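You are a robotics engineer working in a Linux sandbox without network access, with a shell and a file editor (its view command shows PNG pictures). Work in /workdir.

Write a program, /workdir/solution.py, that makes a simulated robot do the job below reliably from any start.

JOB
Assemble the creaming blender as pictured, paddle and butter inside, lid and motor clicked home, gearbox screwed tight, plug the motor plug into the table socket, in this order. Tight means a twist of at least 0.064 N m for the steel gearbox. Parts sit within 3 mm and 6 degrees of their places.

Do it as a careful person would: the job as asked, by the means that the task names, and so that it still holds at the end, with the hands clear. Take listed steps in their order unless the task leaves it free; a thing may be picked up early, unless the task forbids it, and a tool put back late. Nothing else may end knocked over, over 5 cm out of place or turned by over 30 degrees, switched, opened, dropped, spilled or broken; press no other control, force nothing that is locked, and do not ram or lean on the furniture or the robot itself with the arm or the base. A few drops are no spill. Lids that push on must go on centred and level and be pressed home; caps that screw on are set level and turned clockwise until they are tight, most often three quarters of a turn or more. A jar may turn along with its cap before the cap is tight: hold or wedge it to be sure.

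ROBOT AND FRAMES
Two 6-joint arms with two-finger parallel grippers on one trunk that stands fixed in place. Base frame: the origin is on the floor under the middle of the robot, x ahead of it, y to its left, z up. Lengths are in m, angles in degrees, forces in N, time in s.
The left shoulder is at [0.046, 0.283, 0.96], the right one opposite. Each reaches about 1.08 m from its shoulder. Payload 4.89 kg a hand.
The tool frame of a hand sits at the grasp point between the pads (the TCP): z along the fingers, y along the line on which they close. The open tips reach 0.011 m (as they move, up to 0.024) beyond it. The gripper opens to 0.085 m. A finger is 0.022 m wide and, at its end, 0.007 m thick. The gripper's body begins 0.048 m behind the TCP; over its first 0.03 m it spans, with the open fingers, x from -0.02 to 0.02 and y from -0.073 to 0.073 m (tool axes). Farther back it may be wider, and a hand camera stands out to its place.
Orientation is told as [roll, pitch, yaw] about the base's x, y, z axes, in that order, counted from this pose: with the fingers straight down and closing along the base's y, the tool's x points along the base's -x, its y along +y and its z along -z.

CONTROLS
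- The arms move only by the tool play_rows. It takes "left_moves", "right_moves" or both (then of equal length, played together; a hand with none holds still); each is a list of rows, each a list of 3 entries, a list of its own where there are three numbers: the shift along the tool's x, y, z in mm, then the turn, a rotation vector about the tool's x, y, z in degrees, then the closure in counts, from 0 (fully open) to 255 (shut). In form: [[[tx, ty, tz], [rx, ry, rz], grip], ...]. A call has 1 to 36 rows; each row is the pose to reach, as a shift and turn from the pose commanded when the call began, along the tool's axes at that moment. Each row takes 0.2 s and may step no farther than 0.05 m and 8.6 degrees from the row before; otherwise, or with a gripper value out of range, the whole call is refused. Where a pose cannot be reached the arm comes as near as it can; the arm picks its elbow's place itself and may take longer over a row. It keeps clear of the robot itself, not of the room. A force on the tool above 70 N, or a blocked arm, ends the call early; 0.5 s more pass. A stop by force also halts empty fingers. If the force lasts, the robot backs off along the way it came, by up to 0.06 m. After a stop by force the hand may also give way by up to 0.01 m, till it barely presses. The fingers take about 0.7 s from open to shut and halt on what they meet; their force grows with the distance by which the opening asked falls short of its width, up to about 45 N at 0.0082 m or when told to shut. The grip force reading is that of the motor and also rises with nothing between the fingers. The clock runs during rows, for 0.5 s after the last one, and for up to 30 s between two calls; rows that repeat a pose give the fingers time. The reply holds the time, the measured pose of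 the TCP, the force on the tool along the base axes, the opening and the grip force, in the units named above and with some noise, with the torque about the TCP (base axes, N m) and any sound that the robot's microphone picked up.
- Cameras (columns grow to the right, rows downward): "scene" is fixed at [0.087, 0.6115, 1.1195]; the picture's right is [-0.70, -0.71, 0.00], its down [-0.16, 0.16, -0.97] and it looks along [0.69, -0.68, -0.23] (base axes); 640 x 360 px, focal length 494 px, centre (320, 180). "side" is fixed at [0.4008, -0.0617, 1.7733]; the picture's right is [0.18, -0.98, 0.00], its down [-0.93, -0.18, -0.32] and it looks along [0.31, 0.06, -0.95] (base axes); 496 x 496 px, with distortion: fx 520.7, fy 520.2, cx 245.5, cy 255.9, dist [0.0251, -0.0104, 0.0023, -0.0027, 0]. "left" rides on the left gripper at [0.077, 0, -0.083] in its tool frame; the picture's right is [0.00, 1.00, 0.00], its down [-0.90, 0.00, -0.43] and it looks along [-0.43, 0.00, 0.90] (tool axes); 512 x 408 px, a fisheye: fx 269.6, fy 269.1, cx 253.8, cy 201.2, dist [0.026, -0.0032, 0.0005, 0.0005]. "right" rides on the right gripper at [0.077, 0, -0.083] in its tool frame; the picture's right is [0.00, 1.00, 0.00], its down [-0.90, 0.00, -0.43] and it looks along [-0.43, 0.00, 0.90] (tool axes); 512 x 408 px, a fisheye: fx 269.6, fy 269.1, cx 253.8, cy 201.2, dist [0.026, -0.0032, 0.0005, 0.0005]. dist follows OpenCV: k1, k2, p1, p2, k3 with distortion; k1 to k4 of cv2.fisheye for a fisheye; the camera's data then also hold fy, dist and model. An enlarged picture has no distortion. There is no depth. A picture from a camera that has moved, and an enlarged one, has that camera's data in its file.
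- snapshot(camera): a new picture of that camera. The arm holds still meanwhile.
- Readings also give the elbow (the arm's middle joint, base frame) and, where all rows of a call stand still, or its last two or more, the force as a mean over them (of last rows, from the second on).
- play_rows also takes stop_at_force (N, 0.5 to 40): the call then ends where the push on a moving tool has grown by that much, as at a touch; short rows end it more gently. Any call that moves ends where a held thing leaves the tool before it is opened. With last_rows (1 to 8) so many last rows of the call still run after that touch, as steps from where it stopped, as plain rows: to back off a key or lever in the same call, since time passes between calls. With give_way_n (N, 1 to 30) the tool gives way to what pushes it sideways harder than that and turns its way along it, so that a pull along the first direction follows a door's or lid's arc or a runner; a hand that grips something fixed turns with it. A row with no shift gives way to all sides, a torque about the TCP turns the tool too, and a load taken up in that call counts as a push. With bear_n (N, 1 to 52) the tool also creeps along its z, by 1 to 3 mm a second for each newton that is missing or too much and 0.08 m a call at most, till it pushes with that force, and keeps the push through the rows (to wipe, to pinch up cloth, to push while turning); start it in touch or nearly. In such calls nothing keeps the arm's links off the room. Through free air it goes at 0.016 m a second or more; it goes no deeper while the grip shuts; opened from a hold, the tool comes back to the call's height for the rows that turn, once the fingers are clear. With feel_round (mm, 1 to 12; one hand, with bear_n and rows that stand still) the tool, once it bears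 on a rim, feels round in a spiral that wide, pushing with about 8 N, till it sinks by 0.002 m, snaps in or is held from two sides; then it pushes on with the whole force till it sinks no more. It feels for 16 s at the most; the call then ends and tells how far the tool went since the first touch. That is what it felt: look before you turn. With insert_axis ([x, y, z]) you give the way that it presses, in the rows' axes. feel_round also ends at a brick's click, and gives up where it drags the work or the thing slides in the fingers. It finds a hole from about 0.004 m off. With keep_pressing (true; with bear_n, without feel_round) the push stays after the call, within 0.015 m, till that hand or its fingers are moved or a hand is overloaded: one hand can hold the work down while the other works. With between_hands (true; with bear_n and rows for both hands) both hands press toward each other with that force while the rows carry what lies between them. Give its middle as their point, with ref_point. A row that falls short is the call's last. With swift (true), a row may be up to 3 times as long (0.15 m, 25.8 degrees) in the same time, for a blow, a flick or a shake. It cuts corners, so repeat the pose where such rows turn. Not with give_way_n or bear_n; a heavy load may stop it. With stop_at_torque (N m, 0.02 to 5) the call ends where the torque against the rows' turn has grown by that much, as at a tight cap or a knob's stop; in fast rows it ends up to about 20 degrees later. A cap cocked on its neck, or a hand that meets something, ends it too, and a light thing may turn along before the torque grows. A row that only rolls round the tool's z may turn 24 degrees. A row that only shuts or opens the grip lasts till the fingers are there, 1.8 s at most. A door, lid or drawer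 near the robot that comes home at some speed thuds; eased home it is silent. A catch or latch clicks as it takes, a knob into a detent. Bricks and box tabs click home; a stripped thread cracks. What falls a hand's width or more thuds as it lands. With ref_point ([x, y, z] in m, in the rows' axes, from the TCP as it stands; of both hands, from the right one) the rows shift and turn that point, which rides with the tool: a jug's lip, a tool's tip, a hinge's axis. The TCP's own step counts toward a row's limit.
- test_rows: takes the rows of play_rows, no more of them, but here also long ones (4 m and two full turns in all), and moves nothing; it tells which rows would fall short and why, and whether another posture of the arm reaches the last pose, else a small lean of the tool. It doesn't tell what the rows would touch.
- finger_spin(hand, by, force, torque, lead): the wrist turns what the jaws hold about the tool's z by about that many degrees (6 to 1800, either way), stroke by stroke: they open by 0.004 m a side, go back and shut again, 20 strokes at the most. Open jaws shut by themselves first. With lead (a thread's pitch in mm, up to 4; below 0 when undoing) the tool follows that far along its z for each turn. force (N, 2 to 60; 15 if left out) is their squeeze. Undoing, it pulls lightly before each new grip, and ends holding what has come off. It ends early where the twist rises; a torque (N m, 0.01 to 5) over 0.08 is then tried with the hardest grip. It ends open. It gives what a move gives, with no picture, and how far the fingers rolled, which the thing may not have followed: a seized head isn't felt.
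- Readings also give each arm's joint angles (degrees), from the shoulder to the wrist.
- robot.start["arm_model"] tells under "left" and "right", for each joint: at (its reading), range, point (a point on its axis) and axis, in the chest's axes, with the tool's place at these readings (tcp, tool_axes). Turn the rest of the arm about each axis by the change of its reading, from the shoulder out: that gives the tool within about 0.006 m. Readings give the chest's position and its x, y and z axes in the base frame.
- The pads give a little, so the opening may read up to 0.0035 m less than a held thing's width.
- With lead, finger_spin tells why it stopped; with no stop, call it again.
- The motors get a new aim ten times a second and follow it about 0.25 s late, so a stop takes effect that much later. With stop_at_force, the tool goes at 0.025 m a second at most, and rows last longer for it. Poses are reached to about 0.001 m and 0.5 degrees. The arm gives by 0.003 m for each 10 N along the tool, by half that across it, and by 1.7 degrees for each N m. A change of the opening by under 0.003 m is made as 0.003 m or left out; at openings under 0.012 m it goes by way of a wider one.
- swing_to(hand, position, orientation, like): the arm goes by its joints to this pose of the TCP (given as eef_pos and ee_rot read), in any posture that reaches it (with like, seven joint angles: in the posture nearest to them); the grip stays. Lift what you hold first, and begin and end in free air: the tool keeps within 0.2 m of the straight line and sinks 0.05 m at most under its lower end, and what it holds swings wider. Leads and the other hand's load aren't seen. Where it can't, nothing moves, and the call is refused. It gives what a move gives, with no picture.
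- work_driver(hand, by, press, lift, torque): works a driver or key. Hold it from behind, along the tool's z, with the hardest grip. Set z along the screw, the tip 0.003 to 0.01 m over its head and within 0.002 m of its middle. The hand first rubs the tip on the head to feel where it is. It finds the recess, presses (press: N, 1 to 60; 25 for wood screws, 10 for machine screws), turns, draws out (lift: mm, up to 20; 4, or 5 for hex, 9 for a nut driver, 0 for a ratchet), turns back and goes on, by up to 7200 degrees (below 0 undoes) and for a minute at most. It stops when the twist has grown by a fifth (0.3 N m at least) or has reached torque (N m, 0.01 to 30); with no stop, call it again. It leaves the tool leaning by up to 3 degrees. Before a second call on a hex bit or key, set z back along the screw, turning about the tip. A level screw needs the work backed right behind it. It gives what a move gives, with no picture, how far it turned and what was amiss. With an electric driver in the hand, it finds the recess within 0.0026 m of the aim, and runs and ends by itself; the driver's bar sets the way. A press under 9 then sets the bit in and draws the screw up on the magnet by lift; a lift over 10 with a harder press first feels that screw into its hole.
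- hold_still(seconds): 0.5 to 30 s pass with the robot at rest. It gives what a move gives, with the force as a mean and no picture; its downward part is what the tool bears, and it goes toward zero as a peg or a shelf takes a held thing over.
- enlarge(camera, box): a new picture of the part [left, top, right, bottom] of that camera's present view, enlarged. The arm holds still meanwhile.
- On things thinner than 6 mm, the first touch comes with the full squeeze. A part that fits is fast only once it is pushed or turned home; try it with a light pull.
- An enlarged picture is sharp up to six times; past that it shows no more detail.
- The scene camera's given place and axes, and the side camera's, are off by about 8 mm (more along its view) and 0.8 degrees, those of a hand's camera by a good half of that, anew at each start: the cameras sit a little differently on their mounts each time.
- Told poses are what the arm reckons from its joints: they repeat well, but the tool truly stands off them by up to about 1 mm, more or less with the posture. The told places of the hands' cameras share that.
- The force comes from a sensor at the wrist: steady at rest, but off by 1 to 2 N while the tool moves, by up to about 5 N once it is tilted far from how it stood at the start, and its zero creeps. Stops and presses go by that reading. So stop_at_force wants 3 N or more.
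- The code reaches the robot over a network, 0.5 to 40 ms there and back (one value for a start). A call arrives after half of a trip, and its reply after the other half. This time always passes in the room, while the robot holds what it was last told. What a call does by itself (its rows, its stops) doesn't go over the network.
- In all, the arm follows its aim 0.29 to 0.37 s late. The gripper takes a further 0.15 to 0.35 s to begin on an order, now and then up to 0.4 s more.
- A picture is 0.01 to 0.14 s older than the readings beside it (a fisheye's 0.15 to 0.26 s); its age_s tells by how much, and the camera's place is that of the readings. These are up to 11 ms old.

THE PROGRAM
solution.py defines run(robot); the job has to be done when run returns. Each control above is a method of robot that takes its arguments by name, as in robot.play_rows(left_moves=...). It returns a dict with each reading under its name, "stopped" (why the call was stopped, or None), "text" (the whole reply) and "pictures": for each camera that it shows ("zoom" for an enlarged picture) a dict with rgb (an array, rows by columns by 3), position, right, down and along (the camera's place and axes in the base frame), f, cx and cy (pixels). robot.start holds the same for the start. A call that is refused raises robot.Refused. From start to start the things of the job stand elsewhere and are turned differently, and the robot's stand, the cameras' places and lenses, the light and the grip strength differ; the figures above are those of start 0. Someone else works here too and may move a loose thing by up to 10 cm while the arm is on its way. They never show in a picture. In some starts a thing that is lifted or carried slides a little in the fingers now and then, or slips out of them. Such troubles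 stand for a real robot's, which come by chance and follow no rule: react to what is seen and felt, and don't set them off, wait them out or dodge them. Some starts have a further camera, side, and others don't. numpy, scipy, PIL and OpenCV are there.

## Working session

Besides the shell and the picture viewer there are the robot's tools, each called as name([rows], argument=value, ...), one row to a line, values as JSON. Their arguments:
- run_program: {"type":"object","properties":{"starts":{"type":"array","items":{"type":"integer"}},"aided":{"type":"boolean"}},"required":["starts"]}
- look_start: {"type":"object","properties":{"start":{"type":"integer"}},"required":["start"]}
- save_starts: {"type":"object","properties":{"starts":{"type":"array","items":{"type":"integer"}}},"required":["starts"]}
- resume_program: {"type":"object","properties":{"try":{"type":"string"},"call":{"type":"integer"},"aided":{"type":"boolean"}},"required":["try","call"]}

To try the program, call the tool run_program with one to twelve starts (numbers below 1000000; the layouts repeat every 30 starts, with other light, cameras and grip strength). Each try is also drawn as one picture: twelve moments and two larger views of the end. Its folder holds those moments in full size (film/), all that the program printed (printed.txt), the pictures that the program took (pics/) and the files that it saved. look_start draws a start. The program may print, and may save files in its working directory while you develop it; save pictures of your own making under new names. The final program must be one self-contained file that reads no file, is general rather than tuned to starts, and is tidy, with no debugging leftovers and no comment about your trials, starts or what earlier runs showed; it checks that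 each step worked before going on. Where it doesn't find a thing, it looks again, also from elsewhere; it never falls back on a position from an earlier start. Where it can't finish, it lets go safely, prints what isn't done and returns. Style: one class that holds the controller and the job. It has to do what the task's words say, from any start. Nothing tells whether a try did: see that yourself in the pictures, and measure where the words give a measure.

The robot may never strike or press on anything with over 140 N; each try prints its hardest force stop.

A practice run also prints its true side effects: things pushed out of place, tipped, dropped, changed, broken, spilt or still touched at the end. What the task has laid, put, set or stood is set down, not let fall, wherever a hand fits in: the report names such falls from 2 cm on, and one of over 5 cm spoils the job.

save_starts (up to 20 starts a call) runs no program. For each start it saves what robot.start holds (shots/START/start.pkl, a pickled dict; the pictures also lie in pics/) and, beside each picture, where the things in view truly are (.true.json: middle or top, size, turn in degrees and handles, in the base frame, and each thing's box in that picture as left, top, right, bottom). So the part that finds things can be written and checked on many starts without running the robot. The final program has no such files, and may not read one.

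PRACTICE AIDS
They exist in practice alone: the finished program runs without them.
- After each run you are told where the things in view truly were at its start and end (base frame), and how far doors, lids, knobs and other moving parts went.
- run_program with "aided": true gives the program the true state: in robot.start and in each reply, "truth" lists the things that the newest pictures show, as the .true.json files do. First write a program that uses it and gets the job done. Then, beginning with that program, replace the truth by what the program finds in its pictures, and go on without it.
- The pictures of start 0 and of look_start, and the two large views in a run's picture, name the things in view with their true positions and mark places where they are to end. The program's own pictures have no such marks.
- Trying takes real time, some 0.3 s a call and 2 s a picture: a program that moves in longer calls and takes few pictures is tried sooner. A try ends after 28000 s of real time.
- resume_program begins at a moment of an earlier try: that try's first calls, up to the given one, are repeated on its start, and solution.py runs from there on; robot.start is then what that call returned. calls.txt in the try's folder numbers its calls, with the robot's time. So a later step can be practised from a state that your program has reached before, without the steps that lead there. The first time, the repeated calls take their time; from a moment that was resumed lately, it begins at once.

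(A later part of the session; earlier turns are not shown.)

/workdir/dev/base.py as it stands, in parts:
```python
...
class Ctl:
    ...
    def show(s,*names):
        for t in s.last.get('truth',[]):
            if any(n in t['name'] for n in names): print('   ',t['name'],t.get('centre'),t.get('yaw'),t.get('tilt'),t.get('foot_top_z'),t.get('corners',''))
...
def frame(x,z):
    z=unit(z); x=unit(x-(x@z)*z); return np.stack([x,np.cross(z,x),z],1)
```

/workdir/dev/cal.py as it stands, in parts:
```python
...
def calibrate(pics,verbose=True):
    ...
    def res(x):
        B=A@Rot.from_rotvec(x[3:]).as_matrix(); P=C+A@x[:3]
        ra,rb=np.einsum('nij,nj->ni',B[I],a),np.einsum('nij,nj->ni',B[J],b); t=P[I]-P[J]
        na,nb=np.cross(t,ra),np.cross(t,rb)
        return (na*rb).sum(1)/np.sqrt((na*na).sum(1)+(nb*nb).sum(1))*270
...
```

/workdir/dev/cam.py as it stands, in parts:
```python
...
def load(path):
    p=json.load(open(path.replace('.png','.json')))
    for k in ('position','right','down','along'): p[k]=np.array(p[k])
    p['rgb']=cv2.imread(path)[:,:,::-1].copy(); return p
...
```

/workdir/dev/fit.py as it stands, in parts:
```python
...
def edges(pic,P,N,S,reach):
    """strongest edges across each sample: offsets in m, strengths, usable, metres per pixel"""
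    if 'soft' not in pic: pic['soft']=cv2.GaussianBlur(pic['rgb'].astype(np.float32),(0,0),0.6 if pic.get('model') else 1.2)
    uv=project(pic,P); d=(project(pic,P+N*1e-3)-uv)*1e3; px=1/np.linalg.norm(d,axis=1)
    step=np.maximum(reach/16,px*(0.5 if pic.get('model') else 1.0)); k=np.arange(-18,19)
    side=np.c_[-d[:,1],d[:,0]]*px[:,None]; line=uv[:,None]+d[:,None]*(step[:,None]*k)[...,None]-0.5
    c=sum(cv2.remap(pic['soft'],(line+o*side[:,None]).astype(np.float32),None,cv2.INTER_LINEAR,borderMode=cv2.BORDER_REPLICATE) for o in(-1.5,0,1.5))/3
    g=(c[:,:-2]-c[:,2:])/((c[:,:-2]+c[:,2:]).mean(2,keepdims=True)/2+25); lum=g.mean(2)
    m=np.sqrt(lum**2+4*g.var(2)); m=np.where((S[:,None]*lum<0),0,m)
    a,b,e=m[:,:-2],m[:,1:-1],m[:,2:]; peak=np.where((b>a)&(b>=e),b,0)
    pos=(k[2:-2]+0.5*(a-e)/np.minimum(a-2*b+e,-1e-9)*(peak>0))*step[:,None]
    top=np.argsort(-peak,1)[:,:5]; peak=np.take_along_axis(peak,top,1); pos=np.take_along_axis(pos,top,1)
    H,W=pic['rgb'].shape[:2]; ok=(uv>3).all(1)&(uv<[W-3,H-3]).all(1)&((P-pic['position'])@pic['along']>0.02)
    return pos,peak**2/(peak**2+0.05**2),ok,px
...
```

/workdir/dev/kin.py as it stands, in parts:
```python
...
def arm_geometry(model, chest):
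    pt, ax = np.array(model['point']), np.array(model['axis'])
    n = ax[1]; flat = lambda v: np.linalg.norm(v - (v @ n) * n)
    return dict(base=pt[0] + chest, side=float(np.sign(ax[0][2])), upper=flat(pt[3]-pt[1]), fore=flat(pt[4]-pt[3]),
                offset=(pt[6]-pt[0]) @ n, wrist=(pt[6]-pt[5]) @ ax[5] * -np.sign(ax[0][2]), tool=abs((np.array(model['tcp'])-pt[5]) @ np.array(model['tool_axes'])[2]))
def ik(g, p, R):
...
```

View /tmp/a.png

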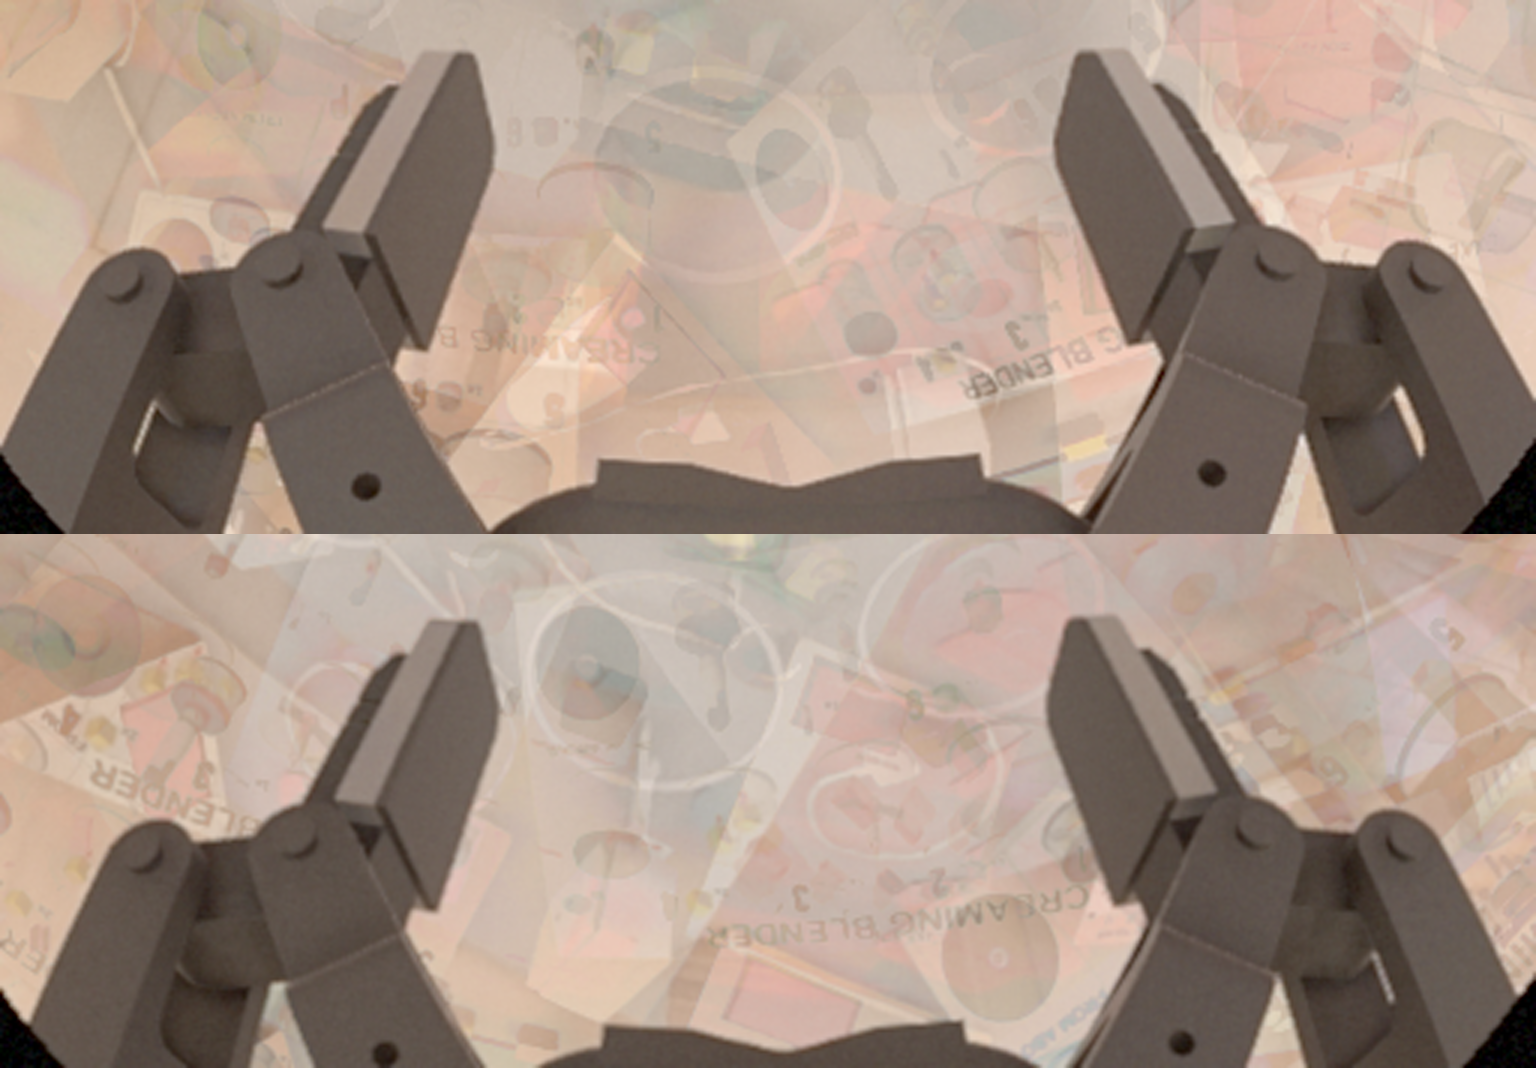

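```bash
cd /workdir/dev
cat > p1_geo.py <<'E'
"""Assembles the creaming blender and plugs it in.

Both hand cameras survey the table and are calibrated on the way. The parts are found by fitting their
outlines to the pictures. Each part is then taken with a grip that is planned for reach and clearance,
measured in the hand, set in place by touch and checked. Poses are 4 x 4 matrices in the base frame.
"""
import cv2
import numpy as np
from scipy.optimize import least_squares
from scipy.spatial import ConvexHull, cKDTree
from scipy.spatial.transform import Rotation

X, Y, Z = np.eye(3)
MM = 0.001


# ---------------------------------------------------------------- poses

def unit(v):
    return v / np.linalg.norm(v, axis=-1, keepdims=True)


def pose(p=(0, 0, 0), R=np.eye(3)):
    p, R = np.asarray(p, float), np.asarray(R, float)
    T = np.zeros(np.broadcast_shapes(p.shape[:-1], R.shape[:-2]) + (4, 4))
    T[..., :3, :3], T[..., :3, 3], T[..., 3, 3] = R, p, 1
    return T


def spin(vector):
    """The turn about the origin by a rotation vector in degrees."""
    vector = np.asarray(vector, float)
    R = Rotation.from_rotvec(vector.reshape(-1, 3), degrees=True).as_matrix()
    return pose(R=R.reshape(vector.shape + (3,)))


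def turn(axis, degrees):
    return spin(np.multiply.outer(degrees, axis))


def rotvec(T):
    return Rotation.from_matrix(T[..., :3, :3]).as_rotvec(degrees=True)


def place(T):
    return T[..., :3, 3]


def apply(T, points):
    return points @ np.swapaxes(T[..., :3, :3], -1, -2) + place(T)[..., None, :]


def between(a, b):
    """The pose b as seen from the pose a."""
    return np.linalg.inv(a) @ b


def heading(v):
    return np.degrees(np.arctan2(v[..., 1], v[..., 0]))


def lean(T):
    """The angle of a pose's z axis from the vertical."""
    return np.degrees(np.arccos(np.clip(T[..., 2, 2], -1, 1)))


def gap(a, b):
    """The level distance between two poses."""
    return np.linalg.norm((place(a) - place(b))[..., :2], axis=-1)


DOWN = turn(Y, 180)


# ---------------------------------------------------------------- the arms

def arm_geometry(model, chest):
    point, axis = np.array(model['point']), np.array(model['axis'])
    side = np.sign(axis[0, 2])
    link = lambda a, b: np.linalg.norm(np.cross(point[b] - point[a], axis[1]))
    return dict(base=point[0] + chest, side=side, upper=link(1, 3), fore=link(3, 4),
                offset=(point[6] - point[0]) @ axis[1], wrist=-side * (point[6] - point[5]) @ axis[5],
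                tool=abs((model['tcp'] - point[5]) @ model['tool_axes'][2]),
                limits=np.delete(model['range'], 2, 0))


def joints(arm, T):
    """The six joint angles for tool poses, and the reach that is left over."""
    x, z = T[..., :3, 0], T[..., :3, 2]
    wrist = place(T) - arm['tool'] * z - arm['base']
    across = np.clip(arm['offset'] / np.hypot(wrist[..., 0], wrist[..., 1]), -1, 1)
    swing = np.arctan2(wrist[..., 1], wrist[..., 0]) - np.arcsin(across)
    out = np.stack([np.cos(swing), np.sin(swing), 0 * swing], -1)
    normal = np.cross(Z, out)
    link = unit(np.cross(z, normal) + 1e-12)
    end = wrist - arm['wrist'] * link
    r, h, a, b = (end * out).sum(-1), end[..., 2], arm['upper'], arm['fore']
    elbow = np.arccos(np.clip((r * r + h * h - a * a - b * b) / (2 * a * b), -1, 1))
    shoulder = np.arctan2(r, h) - np.arctan2(b * np.sin(elbow), a + b * np.cos(elbow))
    pitch = np.pi / 2 + shoulder + elbow - np.arctan2((link * out).sum(-1), link[..., 2])
    yaw = np.arccos(np.clip(arm['side'] * (z * normal).sum(-1), -1, 1))
    roll = arm['side'] * np.arctan2((np.cross(x, link) * z).sum(-1), -(link * x).sum(-1))
    q = np.degrees(np.stack([arm['side'] * swing, shoulder, elbow, pitch, yaw, roll], -1))
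    q[..., 3] = (q[..., 3] + 76) % 360 - 76
    return q, a + b - np.hypot(r, h)


def linkage(arm, q):
    """The tool poses for joint angles, and the corners of the arm from the elbow on."""
    swing, shoulder, elbow, pitch, yaw, roll = np.radians(np.moveaxis(q, -1, 0))[..., None]
    out = np.cos(swing) * X + arm['side'] * np.sin(swing) * Y
    normal = np.cross(Z, out)
    along = lambda angle: np.sin(angle) * out + np.cos(angle) * Z
    bend = arm['base'] + arm['upper'] * along(shoulder)
    end = bend + arm['fore'] * along(shoulder + elbow)
    link = along(np.pi / 2 + shoulder + elbow - pitch)
    knee = end + arm['offset'] * normal
    wrist = knee + arm['wrist'] * link
    z = np.sin(yaw) * np.cross(normal, link) + arm['side'] * np.cos(yaw) * normal
    x = -link * np.cos(roll) + np.cross(link, z) * np.sin(arm['side'] * roll)
    T = pose(wrist + arm['tool'] * z, np.stack([x, np.cross(z, x), z], -1))
    return T, np.stack([bend, end, knee, wrist], -2)
E
cat > p2_parts.py <<'E'


# ---------------------------------------------------------------- the parts (sizes in mm)

def ring(radius, z, count=48):
    a = np.linspace(0, 2 * np.pi, count, endpoint=False)
    return np.c_[radius * np.cos(a), radius * np.sin(a), np.full(count, float(z))] * MM


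def turned(*profile):
    """The convex pieces of a round body, from its (radius, height) profile."""
    return [np.vstack([ring(*a), ring(*b)]) for a, b in zip(profile, profile[1:])]


def block(size, middle, radius):
    """A box with rounded edges."""
    k = np.arange(90) + 0.5
    h = 1 - k / 45
    ball = np.c_[np.sqrt(1 - h * h) * np.cos(2.4 * k), np.sqrt(1 - h * h) * np.sin(2.4 * k), h]
    corners = 2 * np.array(list(np.ndindex(2, 2, 2))) - 1
    points = [c * (np.array(size) / 2 - radius) + radius * np.vstack([ball[(ball * c > 0).all(1)], np.diag(c)])
              for c in corners]
    return (np.vstack(points) + middle) * MM


def along_x(points, y, z):
    return apply(pose([0, y * MM, z * MM]) @ turn(Y, 90), points)


def shape(solids=(), sign=0, marks=()):
    """Convex pieces and visible circles. A sign says whether the inside is the brighter (1) or darker (-1) side."""
    return dict(solids=list(solids), sign=sign, marks=list(marks),
                middle=np.vstack(list(solids) + [mark for mark, _ in marks]).mean(0))


SHAPES = dict(
    pads=shape([block((22, 7, 37.5), (0, y, -7.75), 0.8) for y in (-46, 46)], -1),
    tub=shape(marks=[(ring(62.5, 85, 72), 1), (ring(58.5, 85, 72), -1)]),
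    paddle=shape(turned((11, 0), (12, 1), (12, 8), (8, 20), (8, 68), (4.5, 72), (4.5, 86), (2, 92))
                 + [block((44, 3, 18), (x, 0, 12), 1.4) for x in (-30, 30)], 1),
    butter=shape([block((26, 26, 26), (0, 0, 13), 2)], 1),
    lid=shape(turned((66.5, 0), (66.5, 12.5), (65, 14)) + turned((21, 14), (21, 32.5), (19.5, 34)),
              marks=[(ring(5.5, 34, 32), -1), (ring(19.5, 34), 0)]),
    gearbox=shape(turned((25.5, 0), (26.5, 1), (26.5, 14), (25, 45), (24, 46)),
                  marks=[(ring(24, 46), 0), (ring(16.5, 46), 0), (ring(14.5, 44), 0)]),
    motor=shape(turned((13, 0), (14, 1), (14, 16))
                + turned((22, 16), (26, 40), (27, 60), (25.5, 95), (22.5, 130), (22.5, 160), (24, 175), (17, 188))),
    plug=shape([block((34, 36, 18), (0, 0, 9), 4), along_x(turned((4, -31), (6, -17))[0], 0, 9)]
               + [along_x(p, y, 9) for y in (-9.5, 9.5) for p in turned((2, 17), (2, 35), (1, 36))]),
    socket=shape([block((12, 84, 84), (6, 0, 44), 3), block((42, 88, 86), (33, 0, 43), 3)], 1,
                 [(along_x(ring(2.8, 0, 20), y, 44), -1) for y in (-9.5, 9.5)]),
)
E
cat > p3_see.py <<'E'


# ---------------------------------------------------------------- seeing

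def camera_pose(picture):
    return pose(picture['position'], np.transpose([picture[k] for k in ('right', 'down', 'along')]))


def project(picture, points):
    """The pixels (as array indices) at which points show."""
    v = (points - place(picture['eye'])) @ picture['eye'][:3, :3]
    r = np.hypot(v[..., 0], v[..., 1]) + 1e-12
    if picture.get('model') == 'fisheye':
        angle = np.arctan2(r, v[..., 2])
        scale = angle * np.polyval([*picture['dist'][::-1], 1], angle ** 2) / r
    else:
        scale = 1 / np.maximum(v[..., 2], 1e-3)
    focal = np.array([picture['f'], picture.get('fy', picture['f'])])
    return v[..., :2] * scale[..., None] * focal + [picture['cx'] - 0.5, picture['cy'] - 0.5]


def rays(picture, pixels):
    """The directions of a fisheye's pixels in the camera's own axes."""
    xy = (pixels + 0.5 - [picture['cx'], picture['cy']]) / [picture['f'], picture['fy']]
    angle = r = np.linalg.norm(xy, axis=1) + 1e-12
    for _ in range(6):
        angle = r / np.polyval([*picture['dist'][::-1], 1], angle ** 2)
    return np.c_[xy * (np.sin(angle) / r)[:, None], np.cos(angle)]


def sample(image, pixels, **border):
    return cv2.remap(image, pixels.astype(np.float32), None, cv2.INTER_LINEAR, **border)


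def outline(model, T, eye, count=140):
    """Points on the edges that a shape shows to an eye, with their outward directions and signs."""
    eye = apply(np.linalg.inv(T), eye[None])[0]
    found = []
    if model['solids']:
        look = unit(model['middle'] - eye)
        side = unit(np.cross(look, np.eye(3)[np.argmin(np.abs(look))]))
        plane = np.array([side, np.cross(look, side)])
        flat = lambda v: (v - eye) @ plane.T / ((v - eye) @ look)[:, None]
        hulls = []
        for solid in model['solids']:
            rim = solid[cv2.convexHull((flat(solid) * 1e3).astype(np.float32), returnPoints=False)[:, 0]]
            edge = np.roll(flat(rim), -1, 0) - flat(rim)
            length = np.linalg.norm(edge, axis=1) + 1e-12
            normal = np.c_[edge[:, 1], -edge[:, 0]] / length[:, None]
            hulls.append((rim, length, normal, (flat(rim) * normal).sum(1)))
        step = 2 * np.ptp(flat(np.vstack([hull[0] for hull in hulls])), axis=0).sum() / count
        for i, (rim, length, normal, _) in enumerate(hulls):
            run = np.r_[0, np.cumsum(length)]
            at = np.arange(step / 2, run[-1], step)
            k = np.searchsorted(run, at) - 1
            edge = (np.roll(rim, -1, 0) - rim)[k]
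            points = rim[k] + edge * ((at - run[k]) / length[k])[:, None]
            out = np.cross(edge, points - eye)
            out *= np.sign((out * (normal[k] @ plane)).sum(1))[:, None]
            bare = np.ones(len(k), bool)
            for j, (_, _, other, offset) in enumerate(hulls):
                bare &= (flat(points) @ other.T - offset).max(1) > (1e-4 if j < i else -1e-4) - (j == i)
                bare &= ((flat(points) + 1e-3 * normal[k]) @ other.T - offset).max(1) > 0
            found.append((points[bare], out[bare], np.full(bare.sum(), model['sign'])))
    for points, sign in model['marks']:
        out = np.cross(np.roll(points, -1, 0) - np.roll(points, 1, 0), points - eye)
        out *= np.sign((out * (points - points.mean(0))).sum(1))[:, None]
        found.append((points, out, np.full(len(points), sign)))
    points, out, signs = map(np.concatenate, zip(*found))
    return apply(T, points), unit(out) @ T[:3, :3].T, signs


def edges(picture, points, out, signs, reach):
    """The five strongest edges across each outline point: offsets, strengths, whether in view, a pixel's size."""
    pixel = 1.0 if picture.get('model') else 2.0
    if 'soft' not in picture:
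        picture['soft'] = cv2.GaussianBlur(picture['rgb'].astype(np.float32), (0, 0), 0.6 * pixel)
    at = project(picture, points)
    way = (project(picture, points + out * MM) - at) / MM
    size = 1 / (np.linalg.norm(way, axis=1) + 1e-9)
    step = np.maximum(reach / 16, size * pixel / 2)[:, None]
    k = np.arange(-18, 19)
    line = at[:, None] + way[:, None] * (step * k)[..., None]
    aside = (np.c_[-way[:, 1], way[:, 0]] * size[:, None])[:, None]
    colour = sum(sample(picture['soft'], line + o * aside, borderMode=cv2.BORDER_REPLICATE)
                 for o in (-1.5, 0, 1.5)) / 3
    inner, outer = colour[:, :-2], colour[:, 2:]
    change = (inner - outer) / ((inner + outer).mean(2, keepdims=True) / 2 + 25)
    strength = np.sqrt(change.mean(2) ** 2 + 4 * change.var(2)) * (signs[:, None] * change.mean(2) >= 0)
    a, b, c = strength[:, :-2], strength[:, 1:-1], strength[:, 2:]
    peak = b * ((b > a) & (b >= c))
    offset = (k[2:-2] + (peak > 0) * 0.5 * (a - c) / np.minimum(a - 2 * b + c, -1e-9)) * step
    best = np.argsort(-peak, 1)[:, :5]
    peak, offset = np.take_along_axis(peak, best, 1), np.take_along_axis(offset, best, 1)
    seen = (at > 3).all(1) & (at < np.array(picture['rgb'].shape[1::-1]) - 4).all(1)
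    return offset, peak ** 2 / (peak ** 2 + 0.05 ** 2), seen, size


def fit(model, T, pictures, spread, reach=0.008, count=140, axes=np.eye(4), hidden=None):
    """Moves a shape onto its edges in the pictures. Returns its pose and the share of its outline that was found.

    spread holds how far it may be off, in mm and degrees, along and about the given axes.
    hidden(picture, points) tells which points something else covers.
    """
    spread = np.maximum(np.r_[np.multiply(spread[:3], MM), np.radians(spread[3:])], 1e-7)
    axes, moved, rng = axes[:3, :3], np.zeros(6), np.random.default_rng(0)
    while True:
        pivot, found = apply(T, model['middle'][None])[0], []
        for picture in pictures:
            points, out, signs = outline(model, T, place(picture['eye']), count)
            offset, weight, seen, size = edges(picture, points, out, signs, reach)
            if hidden:
                seen &= ~hidden(picture, points)
            slope = np.c_[out @ axes, np.cross(points - pivot, out) @ axes]
            found.append((slope[seen], offset[seen], weight[seen], size[seen]))
        slope, offset, weight, size = map(np.concatenate, zip(*found))
        if len(slope) < 20:
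            return T, 0.0
        blur = np.maximum(0.8 * size, max(reach / 6, 0.25 * MM))[:, None]
        match = lambda x: weight * np.exp(-0.5 * (((x @ slope.T)[..., None] - offset) / blur) ** 2)
        range_ = np.linalg.cholesky(np.linalg.inv(slope.T @ slope / len(slope) * (6 / reach) ** 2
                                                  + np.diag(spread ** -2)))
        x = np.zeros(6)
        for scale in (1.5, 0.75, 0.4):
            trials = x + np.vstack([np.zeros(6), rng.normal(size=(150, 6)) @ range_.T * scale])
            x = trials[np.argmax(match(trials).max(2).mean(1) - 0.01 * (((trials + moved) / spread) ** 2).sum(1))]
        for _ in range(8):
            score = match(x)
            aim, score = offset[np.arange(len(offset)), score.argmax(1)], score.max(1)
            pull = slope.T * score / blur[:, 0] ** 2 / len(slope)
            x = np.linalg.solve(pull @ slope + np.diag(0.005 / spread ** 2), pull @ aim - 0.005 * moved / spread ** 2)
        moved += x
        T = pose(pivot + axes @ x[:3]) @ spin(np.degrees(axes @ x[3:])) @ pose(-pivot) @ T
        if reach < 0.002:
            return T, float(score.mean())
        reach /= 2


def matched_rays(pictures):
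    """Pairs of rays that meet in the same spot of the room: the two pictures' numbers and the two rays."""
    features = []
    for picture in pictures:
        grey = cv2.cvtColor(picture['rgb'], cv2.COLOR_RGB2GRAY)
        finder = cv2.SIFT_create(contrastThreshold=0.012, enable_precise_upscale=True)
        spots, looks = finder.detectAndCompute(grey, beside_fingers(grey.shape).astype(np.uint8))
        small = np.array([spot.size < 9 for spot in spots])
        features.append((rays(picture, np.array([spot.pt for spot in spots])[small]),
                         np.sqrt(looks / looks.sum(1, keepdims=True))[small]))
    pairs = []
    for i, j in zip(*np.triu_indices(len(pictures), 1)):
        (a, a_looks), (b, b_looks), A, B = features[i], features[j], pictures[i]['eye'], pictures[j]['eye']
        planes = unit(np.cross(place(A) - place(B), a @ A[:3, :3].T))
        alike = a_looks @ b_looks.T * (np.abs(planes @ B[:3, :3] @ b.T) < 0.07)
        best = alike.argmax(1)
        second, first = np.sqrt(np.maximum(2 - 2 * np.sort(alike, 1)[:, -2:], 0)).T
        good = (alike.argmax(0)[best] == np.arange(len(a))) & (first < 0.75 * second) & (first < 0.5)
        pairs.append((np.full(good.sum(), i), np.full(good.sum(), j), a[good], b[best[good]]))
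    return map(np.concatenate, zip(*pairs))


def beside_fingers(size):
    """The part of a hand camera's picture that the open hand leaves free."""
    free = np.ones(size[:2], bool)
    free[235:, :180] = free[235:, -180:] = free[370:] = False
    return free


def calibrate(pictures):
    """How a hand camera truly sits against its told pose: its own fingers give the place, the room the turn."""
    first = pictures[0]
    fingers = dict(first, rgb=np.median([picture['rgb'] for picture in pictures], 0))
    pads, _ = fit(SHAPES['pads'], first['tool'], [fingers], (5, 5, 5, 0.5, 0.5, 0.5), axes=first['tool'])
    middle = SHAPES['pads']['middle'][None]
    seen, true = (apply(between(first['eye'], T), middle)[0] for T in (pads, first['tool']))
    mount = lambda x: pose(true) @ spin(x) @ pose(-seen)
    i, j, a, b = matched_rays(pictures)
    told = np.array([picture['eye'] for picture in pictures])

    def misses(x):
        eyes = told @ mount(x)
        u, v = np.einsum('nij,nj->ni', eyes[i, :3, :3], a), np.einsum('nij,nj->ni', eyes[j, :3, :3], b)
        m, n = np.cross(place(eyes[i]) - place(eyes[j]), u), np.cross(place(eyes[i]) - place(eyes[j]), v)
        return np.r_[first['f'] * (m * v).sum(1) / np.sqrt((m * m + n * n).sum(1)), x / 3]

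    x = np.zeros(3)
    for scale in (3, 1, 0.3):
        x = least_squares(misses, x, loss='cauchy', f_scale=scale, diff_step=None).x
    return mount(x)
E
cat > lib.py <<'E'
import pickle,glob,time,warnings
for f in ('p1_geo','p2_parts','p3_see'): exec(compile(open(f'/workdir/dev/{f}.py').read(),f,'exec'))
def prep(p):
    p=dict(p); p['eye']=camera_pose(p); p['tool']=pose(*p['pose']); return p
def draw(model,T,pic,size=512,im=None,col=(0,255,0),count=140):
    s=size/pic['rgb'].shape[1]
    if im is None: im=cv2.resize(pic['rgb'][:,:,::-1].astype(np.uint8),None,fx=s,fy=s,interpolation=cv2.INTER_CUBIC)
    P,N,S=outline(model,T,place(pic['eye']),count)
    for u in project(pic,P): cv2.circle(im,tuple(int(v) for v in ((u+0.5)*s-0.5)*16),12,col,-1,cv2.LINE_AA,4)
    return im
KEY={'round creaming tub':'tub','creaming paddle':'paddle','butter cube':'butter','creaming tub lid':'lid','steel gearbox':'gearbox','blender motor':'motor','motor plug':'plug','table socket':'socket'}
AX={30:35,32:-78,50:-46,51:107,53:-51}
def truepose(t,s=None):
    k=KEY[t['name']]; c=np.array(t['centre']); T=pose(np.r_[c[:2],t['foot_top_z'][0]])@turn(Z,t['yaw'])
    if k=='plug': T=T@turn(Z,90)@pose([-0.0095,0,0])
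    if k=='socket': T=T@turn(Z,90)@pose([-0.011,0,0]); T[2,3]=0.74
    if k=='motor' and t['tilt']>45 and s in AX: T=pose(c)@turn(Z,AX[s])@turn(Y,-92)@pose([0,0,-0.094])
    return k,T
def loadall(recal=False):
    D={}
    for f in sorted(glob.glob('/workdir/runs/010_*/data.pkl')):
        d=pickle.load(open(f,'rb')); S=[prep(p) for p in d['survey']]
        if recal or 'mount' not in d:
            d['mount']={h:calibrate([p for p in S if p['hand']==h]) for h in('left','right')}; pickle.dump(d,open(f,'wb'))
        def fx(p): p=prep(p); p['eye']=p['eye']@d['mount'][p['hand']]; return p
        d['raw']=S; d['survey']=[fx(p) for p in d['survey']]; d['close']=[(t,fx(a),fx(z)) for t,a,z in d['close']]; D[int(f.split('start')[1][:2])]=d
    return D
np.set_printoptions(suppress=True,precision=2,linewidth=200)
E
cat > t3.py <<'E'
from lib import *
D=loadall(True); rows=[]
for s,d in D.items():
  for h in('left','right'):
    P=[p for p in d['raw'] if p['hand']==h]; f=dict(P[0],rgb=np.median([p['rgb'] for p in P],0))
    T,q=fit(SHAPES['pads'],f['tool'],[f],(5,5,5,.5,.5,.5),axes=f['tool'])
    m=d['mount'][h]; x=d['cal'][h]; A=between(f['tool'],f['eye'])[:3,:3]
    print(s,h,round(q,2),'pads-sift (tool axes)',A@(place(m)-x[:3])*1e3,rotvec(m)-np.degrees(x[3:]),'mount',place(m)*1e3,rotvec(m))
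    f['rgb']=255*(f['rgb']/255)**.6
    if h=='left' and s in(30,32): rows.append(draw(SHAPES['pads'],T,f,1536)[690:1100])
cv2.imwrite('/tmp/a.png',np.vstack(rows))
E
python3 t3.py
```

```text
30 left 0.49 pads-sift (tool axes) [ 3.44  2.73 -2.6 ] [-0.28 -0.2  -0.12] mount [ 0.5  -0.44 -0.02] [-0.26 -0.08 -0.14]
30 right 0.51 pads-sift (tool axes) [-0.11 -0.76 -0.21] [-0.02  0.09 -0.01] mount [-0.43  1.07 -3.11] [-0.07 -0.1  -0.51]
32 left 0.54 pads-sift (tool axes) [-1.62 -0.18 -0.33] [ 0.1  -0.    0.03] mount [-1.83 -2.39  2.67] [ 0.01 -0.05  0.31]
32 right 0.52 pads-sift (tool axes) [-0.07  0.27 -0.79] [ 0.03 -0.04  0.05] mount [ 3.6  -0.99 -7.17] [ 0.17  0.33 -0.06]
34 left 0.46 pads-sift (tool axes) [ 3.8   1.51 -4.23] [-0.23 -0.01 -0.25] mount [ 1.36 -0.14  1.38] [-0.66 -0.36  0.14]
34 right 0.47 pads-sift (tool axes) [ 3.95  1.56 -3.54] [-0.11 -0.14  0.1 ] mount [-2.71 -0.45 -0.24] [ 0.33 -0.47 -0.15]
50 left 0.47 pads-sift (tool axes) [-0.91 -1.78 -1.67] [ 0.11  0.19 -0.08] mount [ 0.24  4.57 -9.55] [ 0.37  0.16 -0.08]
50 right 0.5 pads-sift (tool axes) [ 0.96  0.27 -0.14] [-0.07 -0.03  0.09] mount [ 0.8   3.13 -3.47] [0.09 0.02 0.27]
51 left 0.52 pads-sift (tool axes) [ 0.19 -0.39 -2.29] [ 0.05  0.04 -0.03] mount [-5.21  2.68  2.95] [-0.11  0.28  0.26]
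51 right 0.55 pads-sift (tool axes) [-1.34 -0.92  0.32] [ 0.11  0.1  -0.03] mount [3.58 0.23 0.87] [ 0.14  0.02 -0.01]
53 left 0.52 pads-sift (tool axes) [-0.95 -0.59 -1.47] [ 0.09  0.05 -0.03] mount [ 1.66  1.34 -4.55] [-0.2   0.2  -0.03]
53 right 0.45 pads-sift (tool axes) [ 0.45  0.   -0.37] [-0.05  0.    0.  ] mount [-0.32 -0.96 -5.48] [-0.41 -0.02 -0.09]
```

View /tmp/a.png

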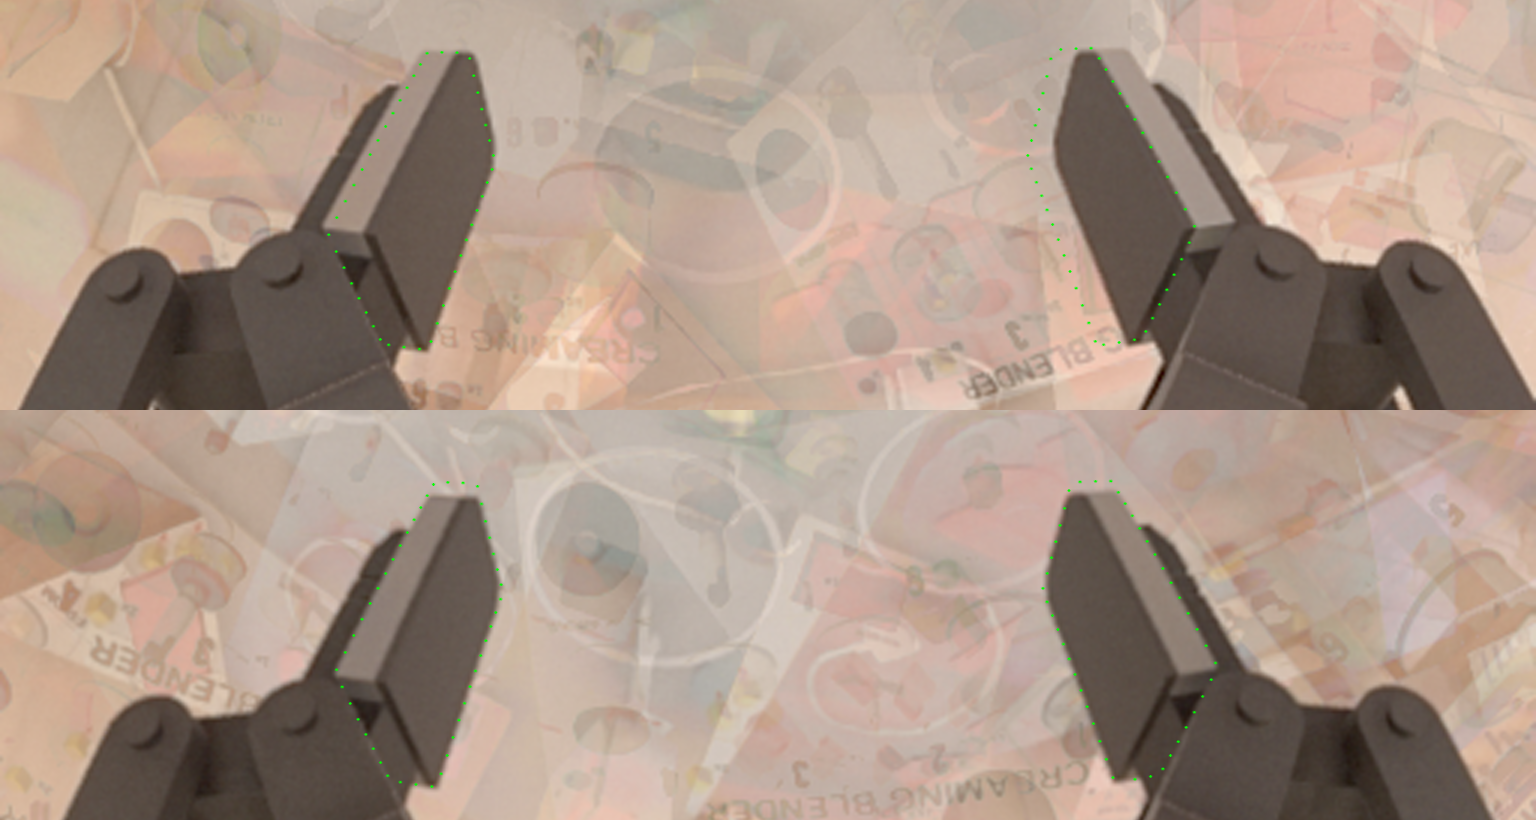

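```bash
cd /workdir/dev; python3 - <<'E'
s=open('p3_see.py').read()
i=s.index('def calibrate(')
s=s[:i]+'''def dark_spot(picture, near, reach=24):
    """The middle of the darkest small spot near a pixel."""
    grey = np.log(picture['rgb'].mean(2) + 10).astype(np.float32)
    depth = cv2.GaussianBlur(cv2.morphologyEx(grey, cv2.MORPH_BLACKHAT, np.ones((13, 13))), (0, 0), 2.5)
    rows, columns = np.indices(grey.shape)
    within = lambda at, radius: np.hypot(columns - at[0], rows - at[1]) < radius
    peak = np.unravel_index(np.argmax(depth * within(near, reach)), grey.shape)
    weight = np.maximum(depth - 0.6 * depth[peak], 0) * within(peak[::-1], 6)
    return np.array([(weight * columns).sum(), (weight * rows).sum()]) / weight.sum()


def calibrate(pictures):
    """How a hand camera truly sits against its told pose, from the holes in its open fingers and from the room."""
    first = pictures[0]
    fingers = dict(first, rgb=np.median([picture['rgb'] for picture in pictures], 0))
    holes = apply(first['tool'], KNUCKLE_HOLES)
    spots = np.array([dark_spot(fingers, near) for near in project(first, holes)])
    i, j, a, b = matched_rays(pictures)
    told = np.array([picture['eye'] for picture in pictures])
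    mount = lambda x: pose(x[:3] * MM) @ spin(x[3:])

    def misses(x, trust):
        eyes = told @ mount(x)
        u, v = np.einsum('nij,nj->ni', eyes[i, :3, :3], a), np.einsum('nij,nj->ni', eyes[j, :3, :3], b)
        m, n = np.cross(place(eyes[i]) - place(eyes[j]), u), np.cross(place(eyes[i]) - place(eyes[j]), v)
        off = project(dict(first, eye=eyes[0]), holes) - spots
        return np.r_[first['f'] * (m * v).sum(1) / np.sqrt((m * m + n * n).sum(1)),
                     np.repeat(off.ravel(), trust), x[:3] / 50, x[3:] / 5]

    x = np.zeros(6)
    for scale in (10, 3, 1, 0.3):
        x = least_squares(misses, x, args=(TRUST,), loss='cauchy', f_scale=scale).x
    return mount(x)
'''
open('p3_see.py','w').write(s)
s=open('p2_parts.py').read()
s=s.replace("    pads=shape([block((22, 7, 37.5), (0, y, -7.75), 0.8) for y in (-46, 46)], -1),\n","")
s+='''
KNUCKLE_HOLES = np.array([[19.5, -37, -59], [19.5, 37, -59]]) * MM
TRUST = 30
'''
open('p2_parts.py','w').write(s)
E
cat > t3.py <<'E'
from lib import *
D=loadall(); rows=[]
for s,d in D.items():
  for h in('left','right'):
    P=[p for p in d['raw'] if p['hand']==h]; f=dict(P[0],rgb=np.median([p['rgb'] for p in P],0))
    x=d['cal'][h]; e=between(f['tool'],f['eye']@pose(x[:3])@spin(np.degrees(x[3:])))
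    sp=np.array([dark_spot(f,n) for n in ([119,392],[400,390])]); r=rays(f,sp)@e[:3,:3].T
    pts=place(e)+r*((0.0195-e[0,3])/r[:,0])[:,None]
    print(s,h,sp.ravel(),pts.ravel()*1e3,f['cx'],f['cy'],f['f']); rows.append(pts)
print(np.mean(rows,0)*1e3,np.std(rows,0)*1e3)
E
python3 t3.py
```

```text
30 left [121.59 392.11 403.57 387.61] [ 19.5  -30.23 -57.5   19.5   29.54 -57.6 ] 253.8 201.2 269.6
30 right [139.88 400.56 378.68 374.95] [ 19.5  -23.19 -64.35  19.5   30.24 -57.88] 253.8 201.2 269.6
32 left [127.95 404.35 393.75 399.63] [ 19.5  -29.86 -57.34  19.5   30.43 -57.02] 253.8 201.2 269.6
32 right [134.21 397.56 421.21 389.6 ] [ 19.5  -23.89 -64.05  19.5   44.24 -65.18] 253.8 201.2 269.6
34 left [115.25 391.06 404.03 388.2 ] [ 19.5  -29.2  -55.74  19.5   30.24 -55.88] 253.8 201.2 269.6
34 right [130.14 393.18 411.16 387.06] [ 19.5  -29.14 -57.34  19.5   29.98 -57.35] 253.8 201.2 269.6
50 left [124.45 406.01 389.25 373.81] [ 19.5  -25.89 -70.64  19.5   34.95 -62.75] 253.8 201.2 269.6
50 right [139.38 396.77 399.98 405.72] [ 19.5  -23.61 -64.84  19.5   29.85 -68.89] 253.8 201.2 269.6
51 left [135.67 390.13 413.19 379.63] [ 19.5  -29.19 -55.6   19.5   29.21 -55.67] 253.8 201.2 269.6
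51 right [105.15 384.52 422.   375.67] [ 19.5  -29.08 -57.92  19.5   45.77 -56.81] 253.8 201.2 269.6
53 left [135.39 398.87 425.77 388.32] [ 19.5  -23.79 -62.89  19.5   43.42 -63.7 ] 253.8 201.2 269.6
53 right [135.49 372.12 414.74 403.91] [ 19.5  -29.17 -57.68  19.5   35.83 -68.55] 253.8 201.2 269.6
[[ 19.5  -27.19 -60.49]
 [ 19.5   34.47 -60.61]] [[0.   2.72 4.52]
 [0.   6.13 4.73]]
```

```bash
cd /workdir/dev; cat > t3.py <<'E'
from lib import *
D=loadall(); rows=[]; ims=[]
def seg(a,b,n=8): return np.linspace(a,b,n)*MM
for s,d in D.items():
  for h in('left','right'):
    P=[p for p in d['raw'] if p['hand']==h]; f=dict(P[0],rgb=np.median([p['rgb'] for p in P],0))
    x=d['cal'][h]; f['eye']=between(f['tool'],f['eye']@pose(x[:3])@spin(np.degrees(x[3:]))); out=[]
    im=cv2.resize((255*(f['rgb']/255)**.6).astype(np.uint8)[:,:,::-1],None,fx=5,fy=5,interpolation=cv2.INTER_CUBIC)
    for sy in(-1,1):
        for a,b,n in (((11,44,10),(11,48,10),Z),((8,42.5,10),(-8,42.5,10),-Y),((-11,42.5,6),(-11,42.5,-20),-Y),((11,49.5,7),(11,49.5,3),Y)):
            pts=seg(a,b)*[1,sy,1]; o,w,_,_=edges(f,pts,np.tile(n*[1,sy,1],(8,1)),-np.ones(8),0.004); out.append(np.median(o[:,0])*1e3)
            for u in project(f,pts): cv2.circle(im,tuple(int(v) for v in ((u+0.5)*5-0.5)*16),20,(0,255,0),-1,cv2.LINE_AA,4)
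    print(s,h,np.array(out)); rows.append(out)
    if s==30 and h=='left': ims.append(im[1150:1800,400:2150])
print(np.median(rows,0),np.std(rows,0))
cv2.imwrite('/tmp/a.png',np.vstack(ims))
E
python3 t3.py
```

```text
30 left [-1.06 -0.22 -1.18  0.65 -1.21  0.32 -0.58  0.14]
30 right [-2.3   0.87  0.21 -1.08 -2.55 -0.45 -1.06  0.19]
32 left [-0.65  0.1  -1.06  0.37 -0.49  0.16 -1.07  0.51]
32 right [-2.7   0.27 -0.54 -0.2  -1.91  0.58 -0.13 -0.64]
34 left [ 0.29  1.45 -0.19  1.04 -0.07  0.34 -1.21  0.57]
34 right [-1.66  1.02  0.26 -0.9  -1.46 -0.2  -1.19  0.65]
50 left [ 0.19  2.16  0.64 -1.37 -0.34 -0.63 -1.91 -3.94]
50 right [-3.88  0.16 -0.08 -1.2  -3.9   0.21  0.14 -1.45]
51 left [-0.44  1.21 -0.04 -0.83 -0.74  1.31 -0.35 -0.67]
51 right [-1.56  0.76 -0.1  -0.37 -1.11 -0.86 -1.67 -3.84]
53 left [ 0.11  1.12 -0.44 -0.13 -0.02  0.25 -1.05  0.45]
53 right [-2.89  0.27 -0.21 -0.77 -2.8   0.32 -0.21 -1.09]
[-1.31  0.82 -0.14 -0.57 -1.16  0.23 -1.06 -0.25] [1.3  0.65 0.5  0.74 1.15 0.56 0.61 1.55]
```

View /tmp/a.png

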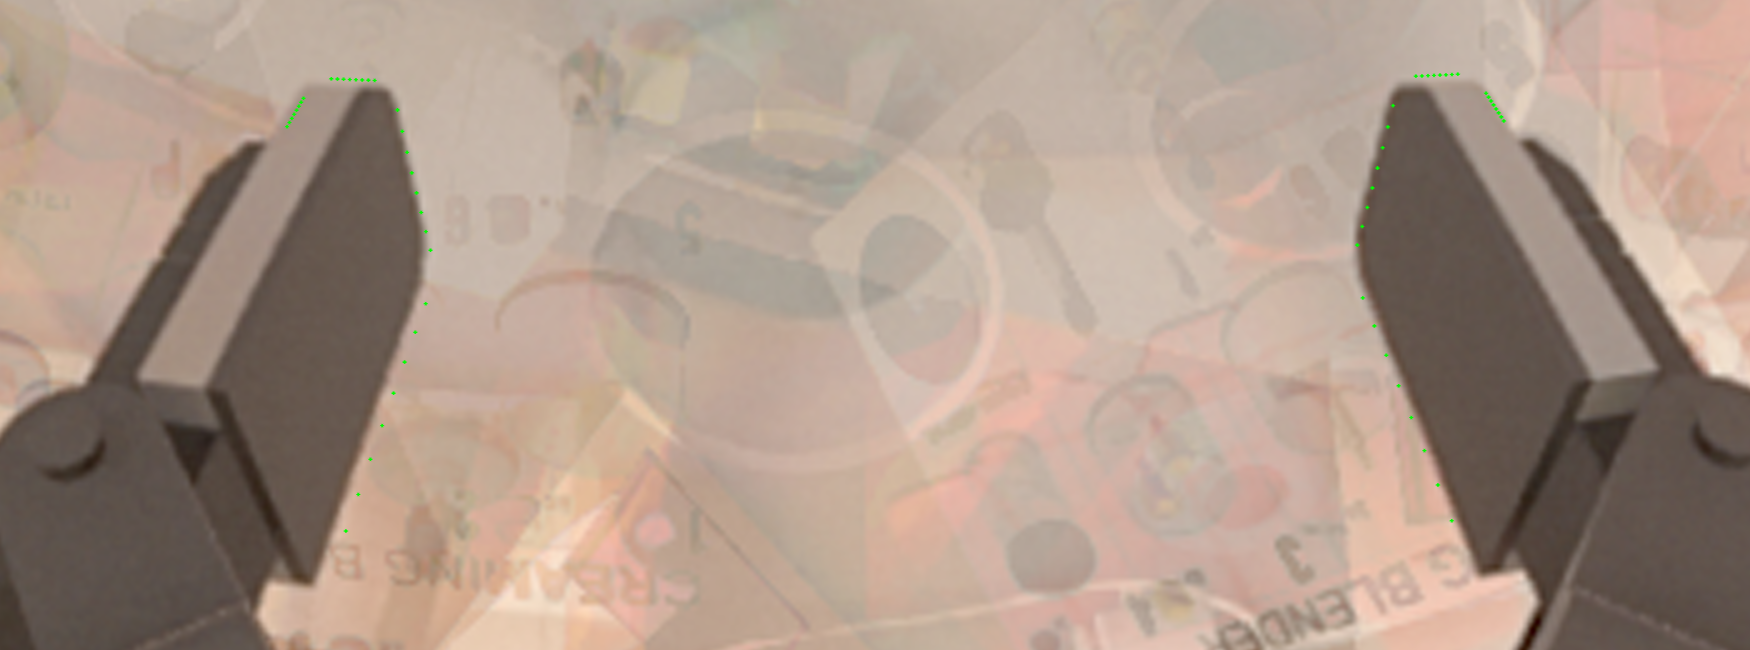

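```bash
cd /workdir/dev; cat > t3.py <<'E'
from lib import *
D=loadall(); ims=[]
xs=np.arange(20,-20,-0.1); zs=np.arange(-35,20,0.1); A,B=np.meshgrid(zs,xs)
for h in('left','right'):
  row=[]
  for sy in(-1,1):
    acc=[]
    for s,d in D.items():
        P=[p for p in d['raw'] if p['hand']==h]; f=dict(P[0],rgb=np.median([p['rgb'] for p in P],0).astype(np.float32))
        x=d['cal'][h]; f['eye']=between(f['tool'],f['eye']@pose(x[:3])@spin(np.degrees(x[3:])))
        acc.append(sample(f['rgb'],project(f,np.stack([B,A*0+sy*42.55,A],-1)*MM)))
    im=(255*(np.median(acc,0)/255)**.6).astype(np.uint8)[:,:,::-1].copy()
    for v in range(-30,20,5): 
        for u in range(-15,20,5): cv2.circle(im,((v+35)*10,(20-u)*10),1+(u==0 and v==0)*3,(0,255,0),-1)
    row.append(im)
  ims.append(np.hstack(row))
cv2.imwrite('/tmp/a.png',np.vstack(ims))
E
python3 t3.py
```

```text
(no output)
```

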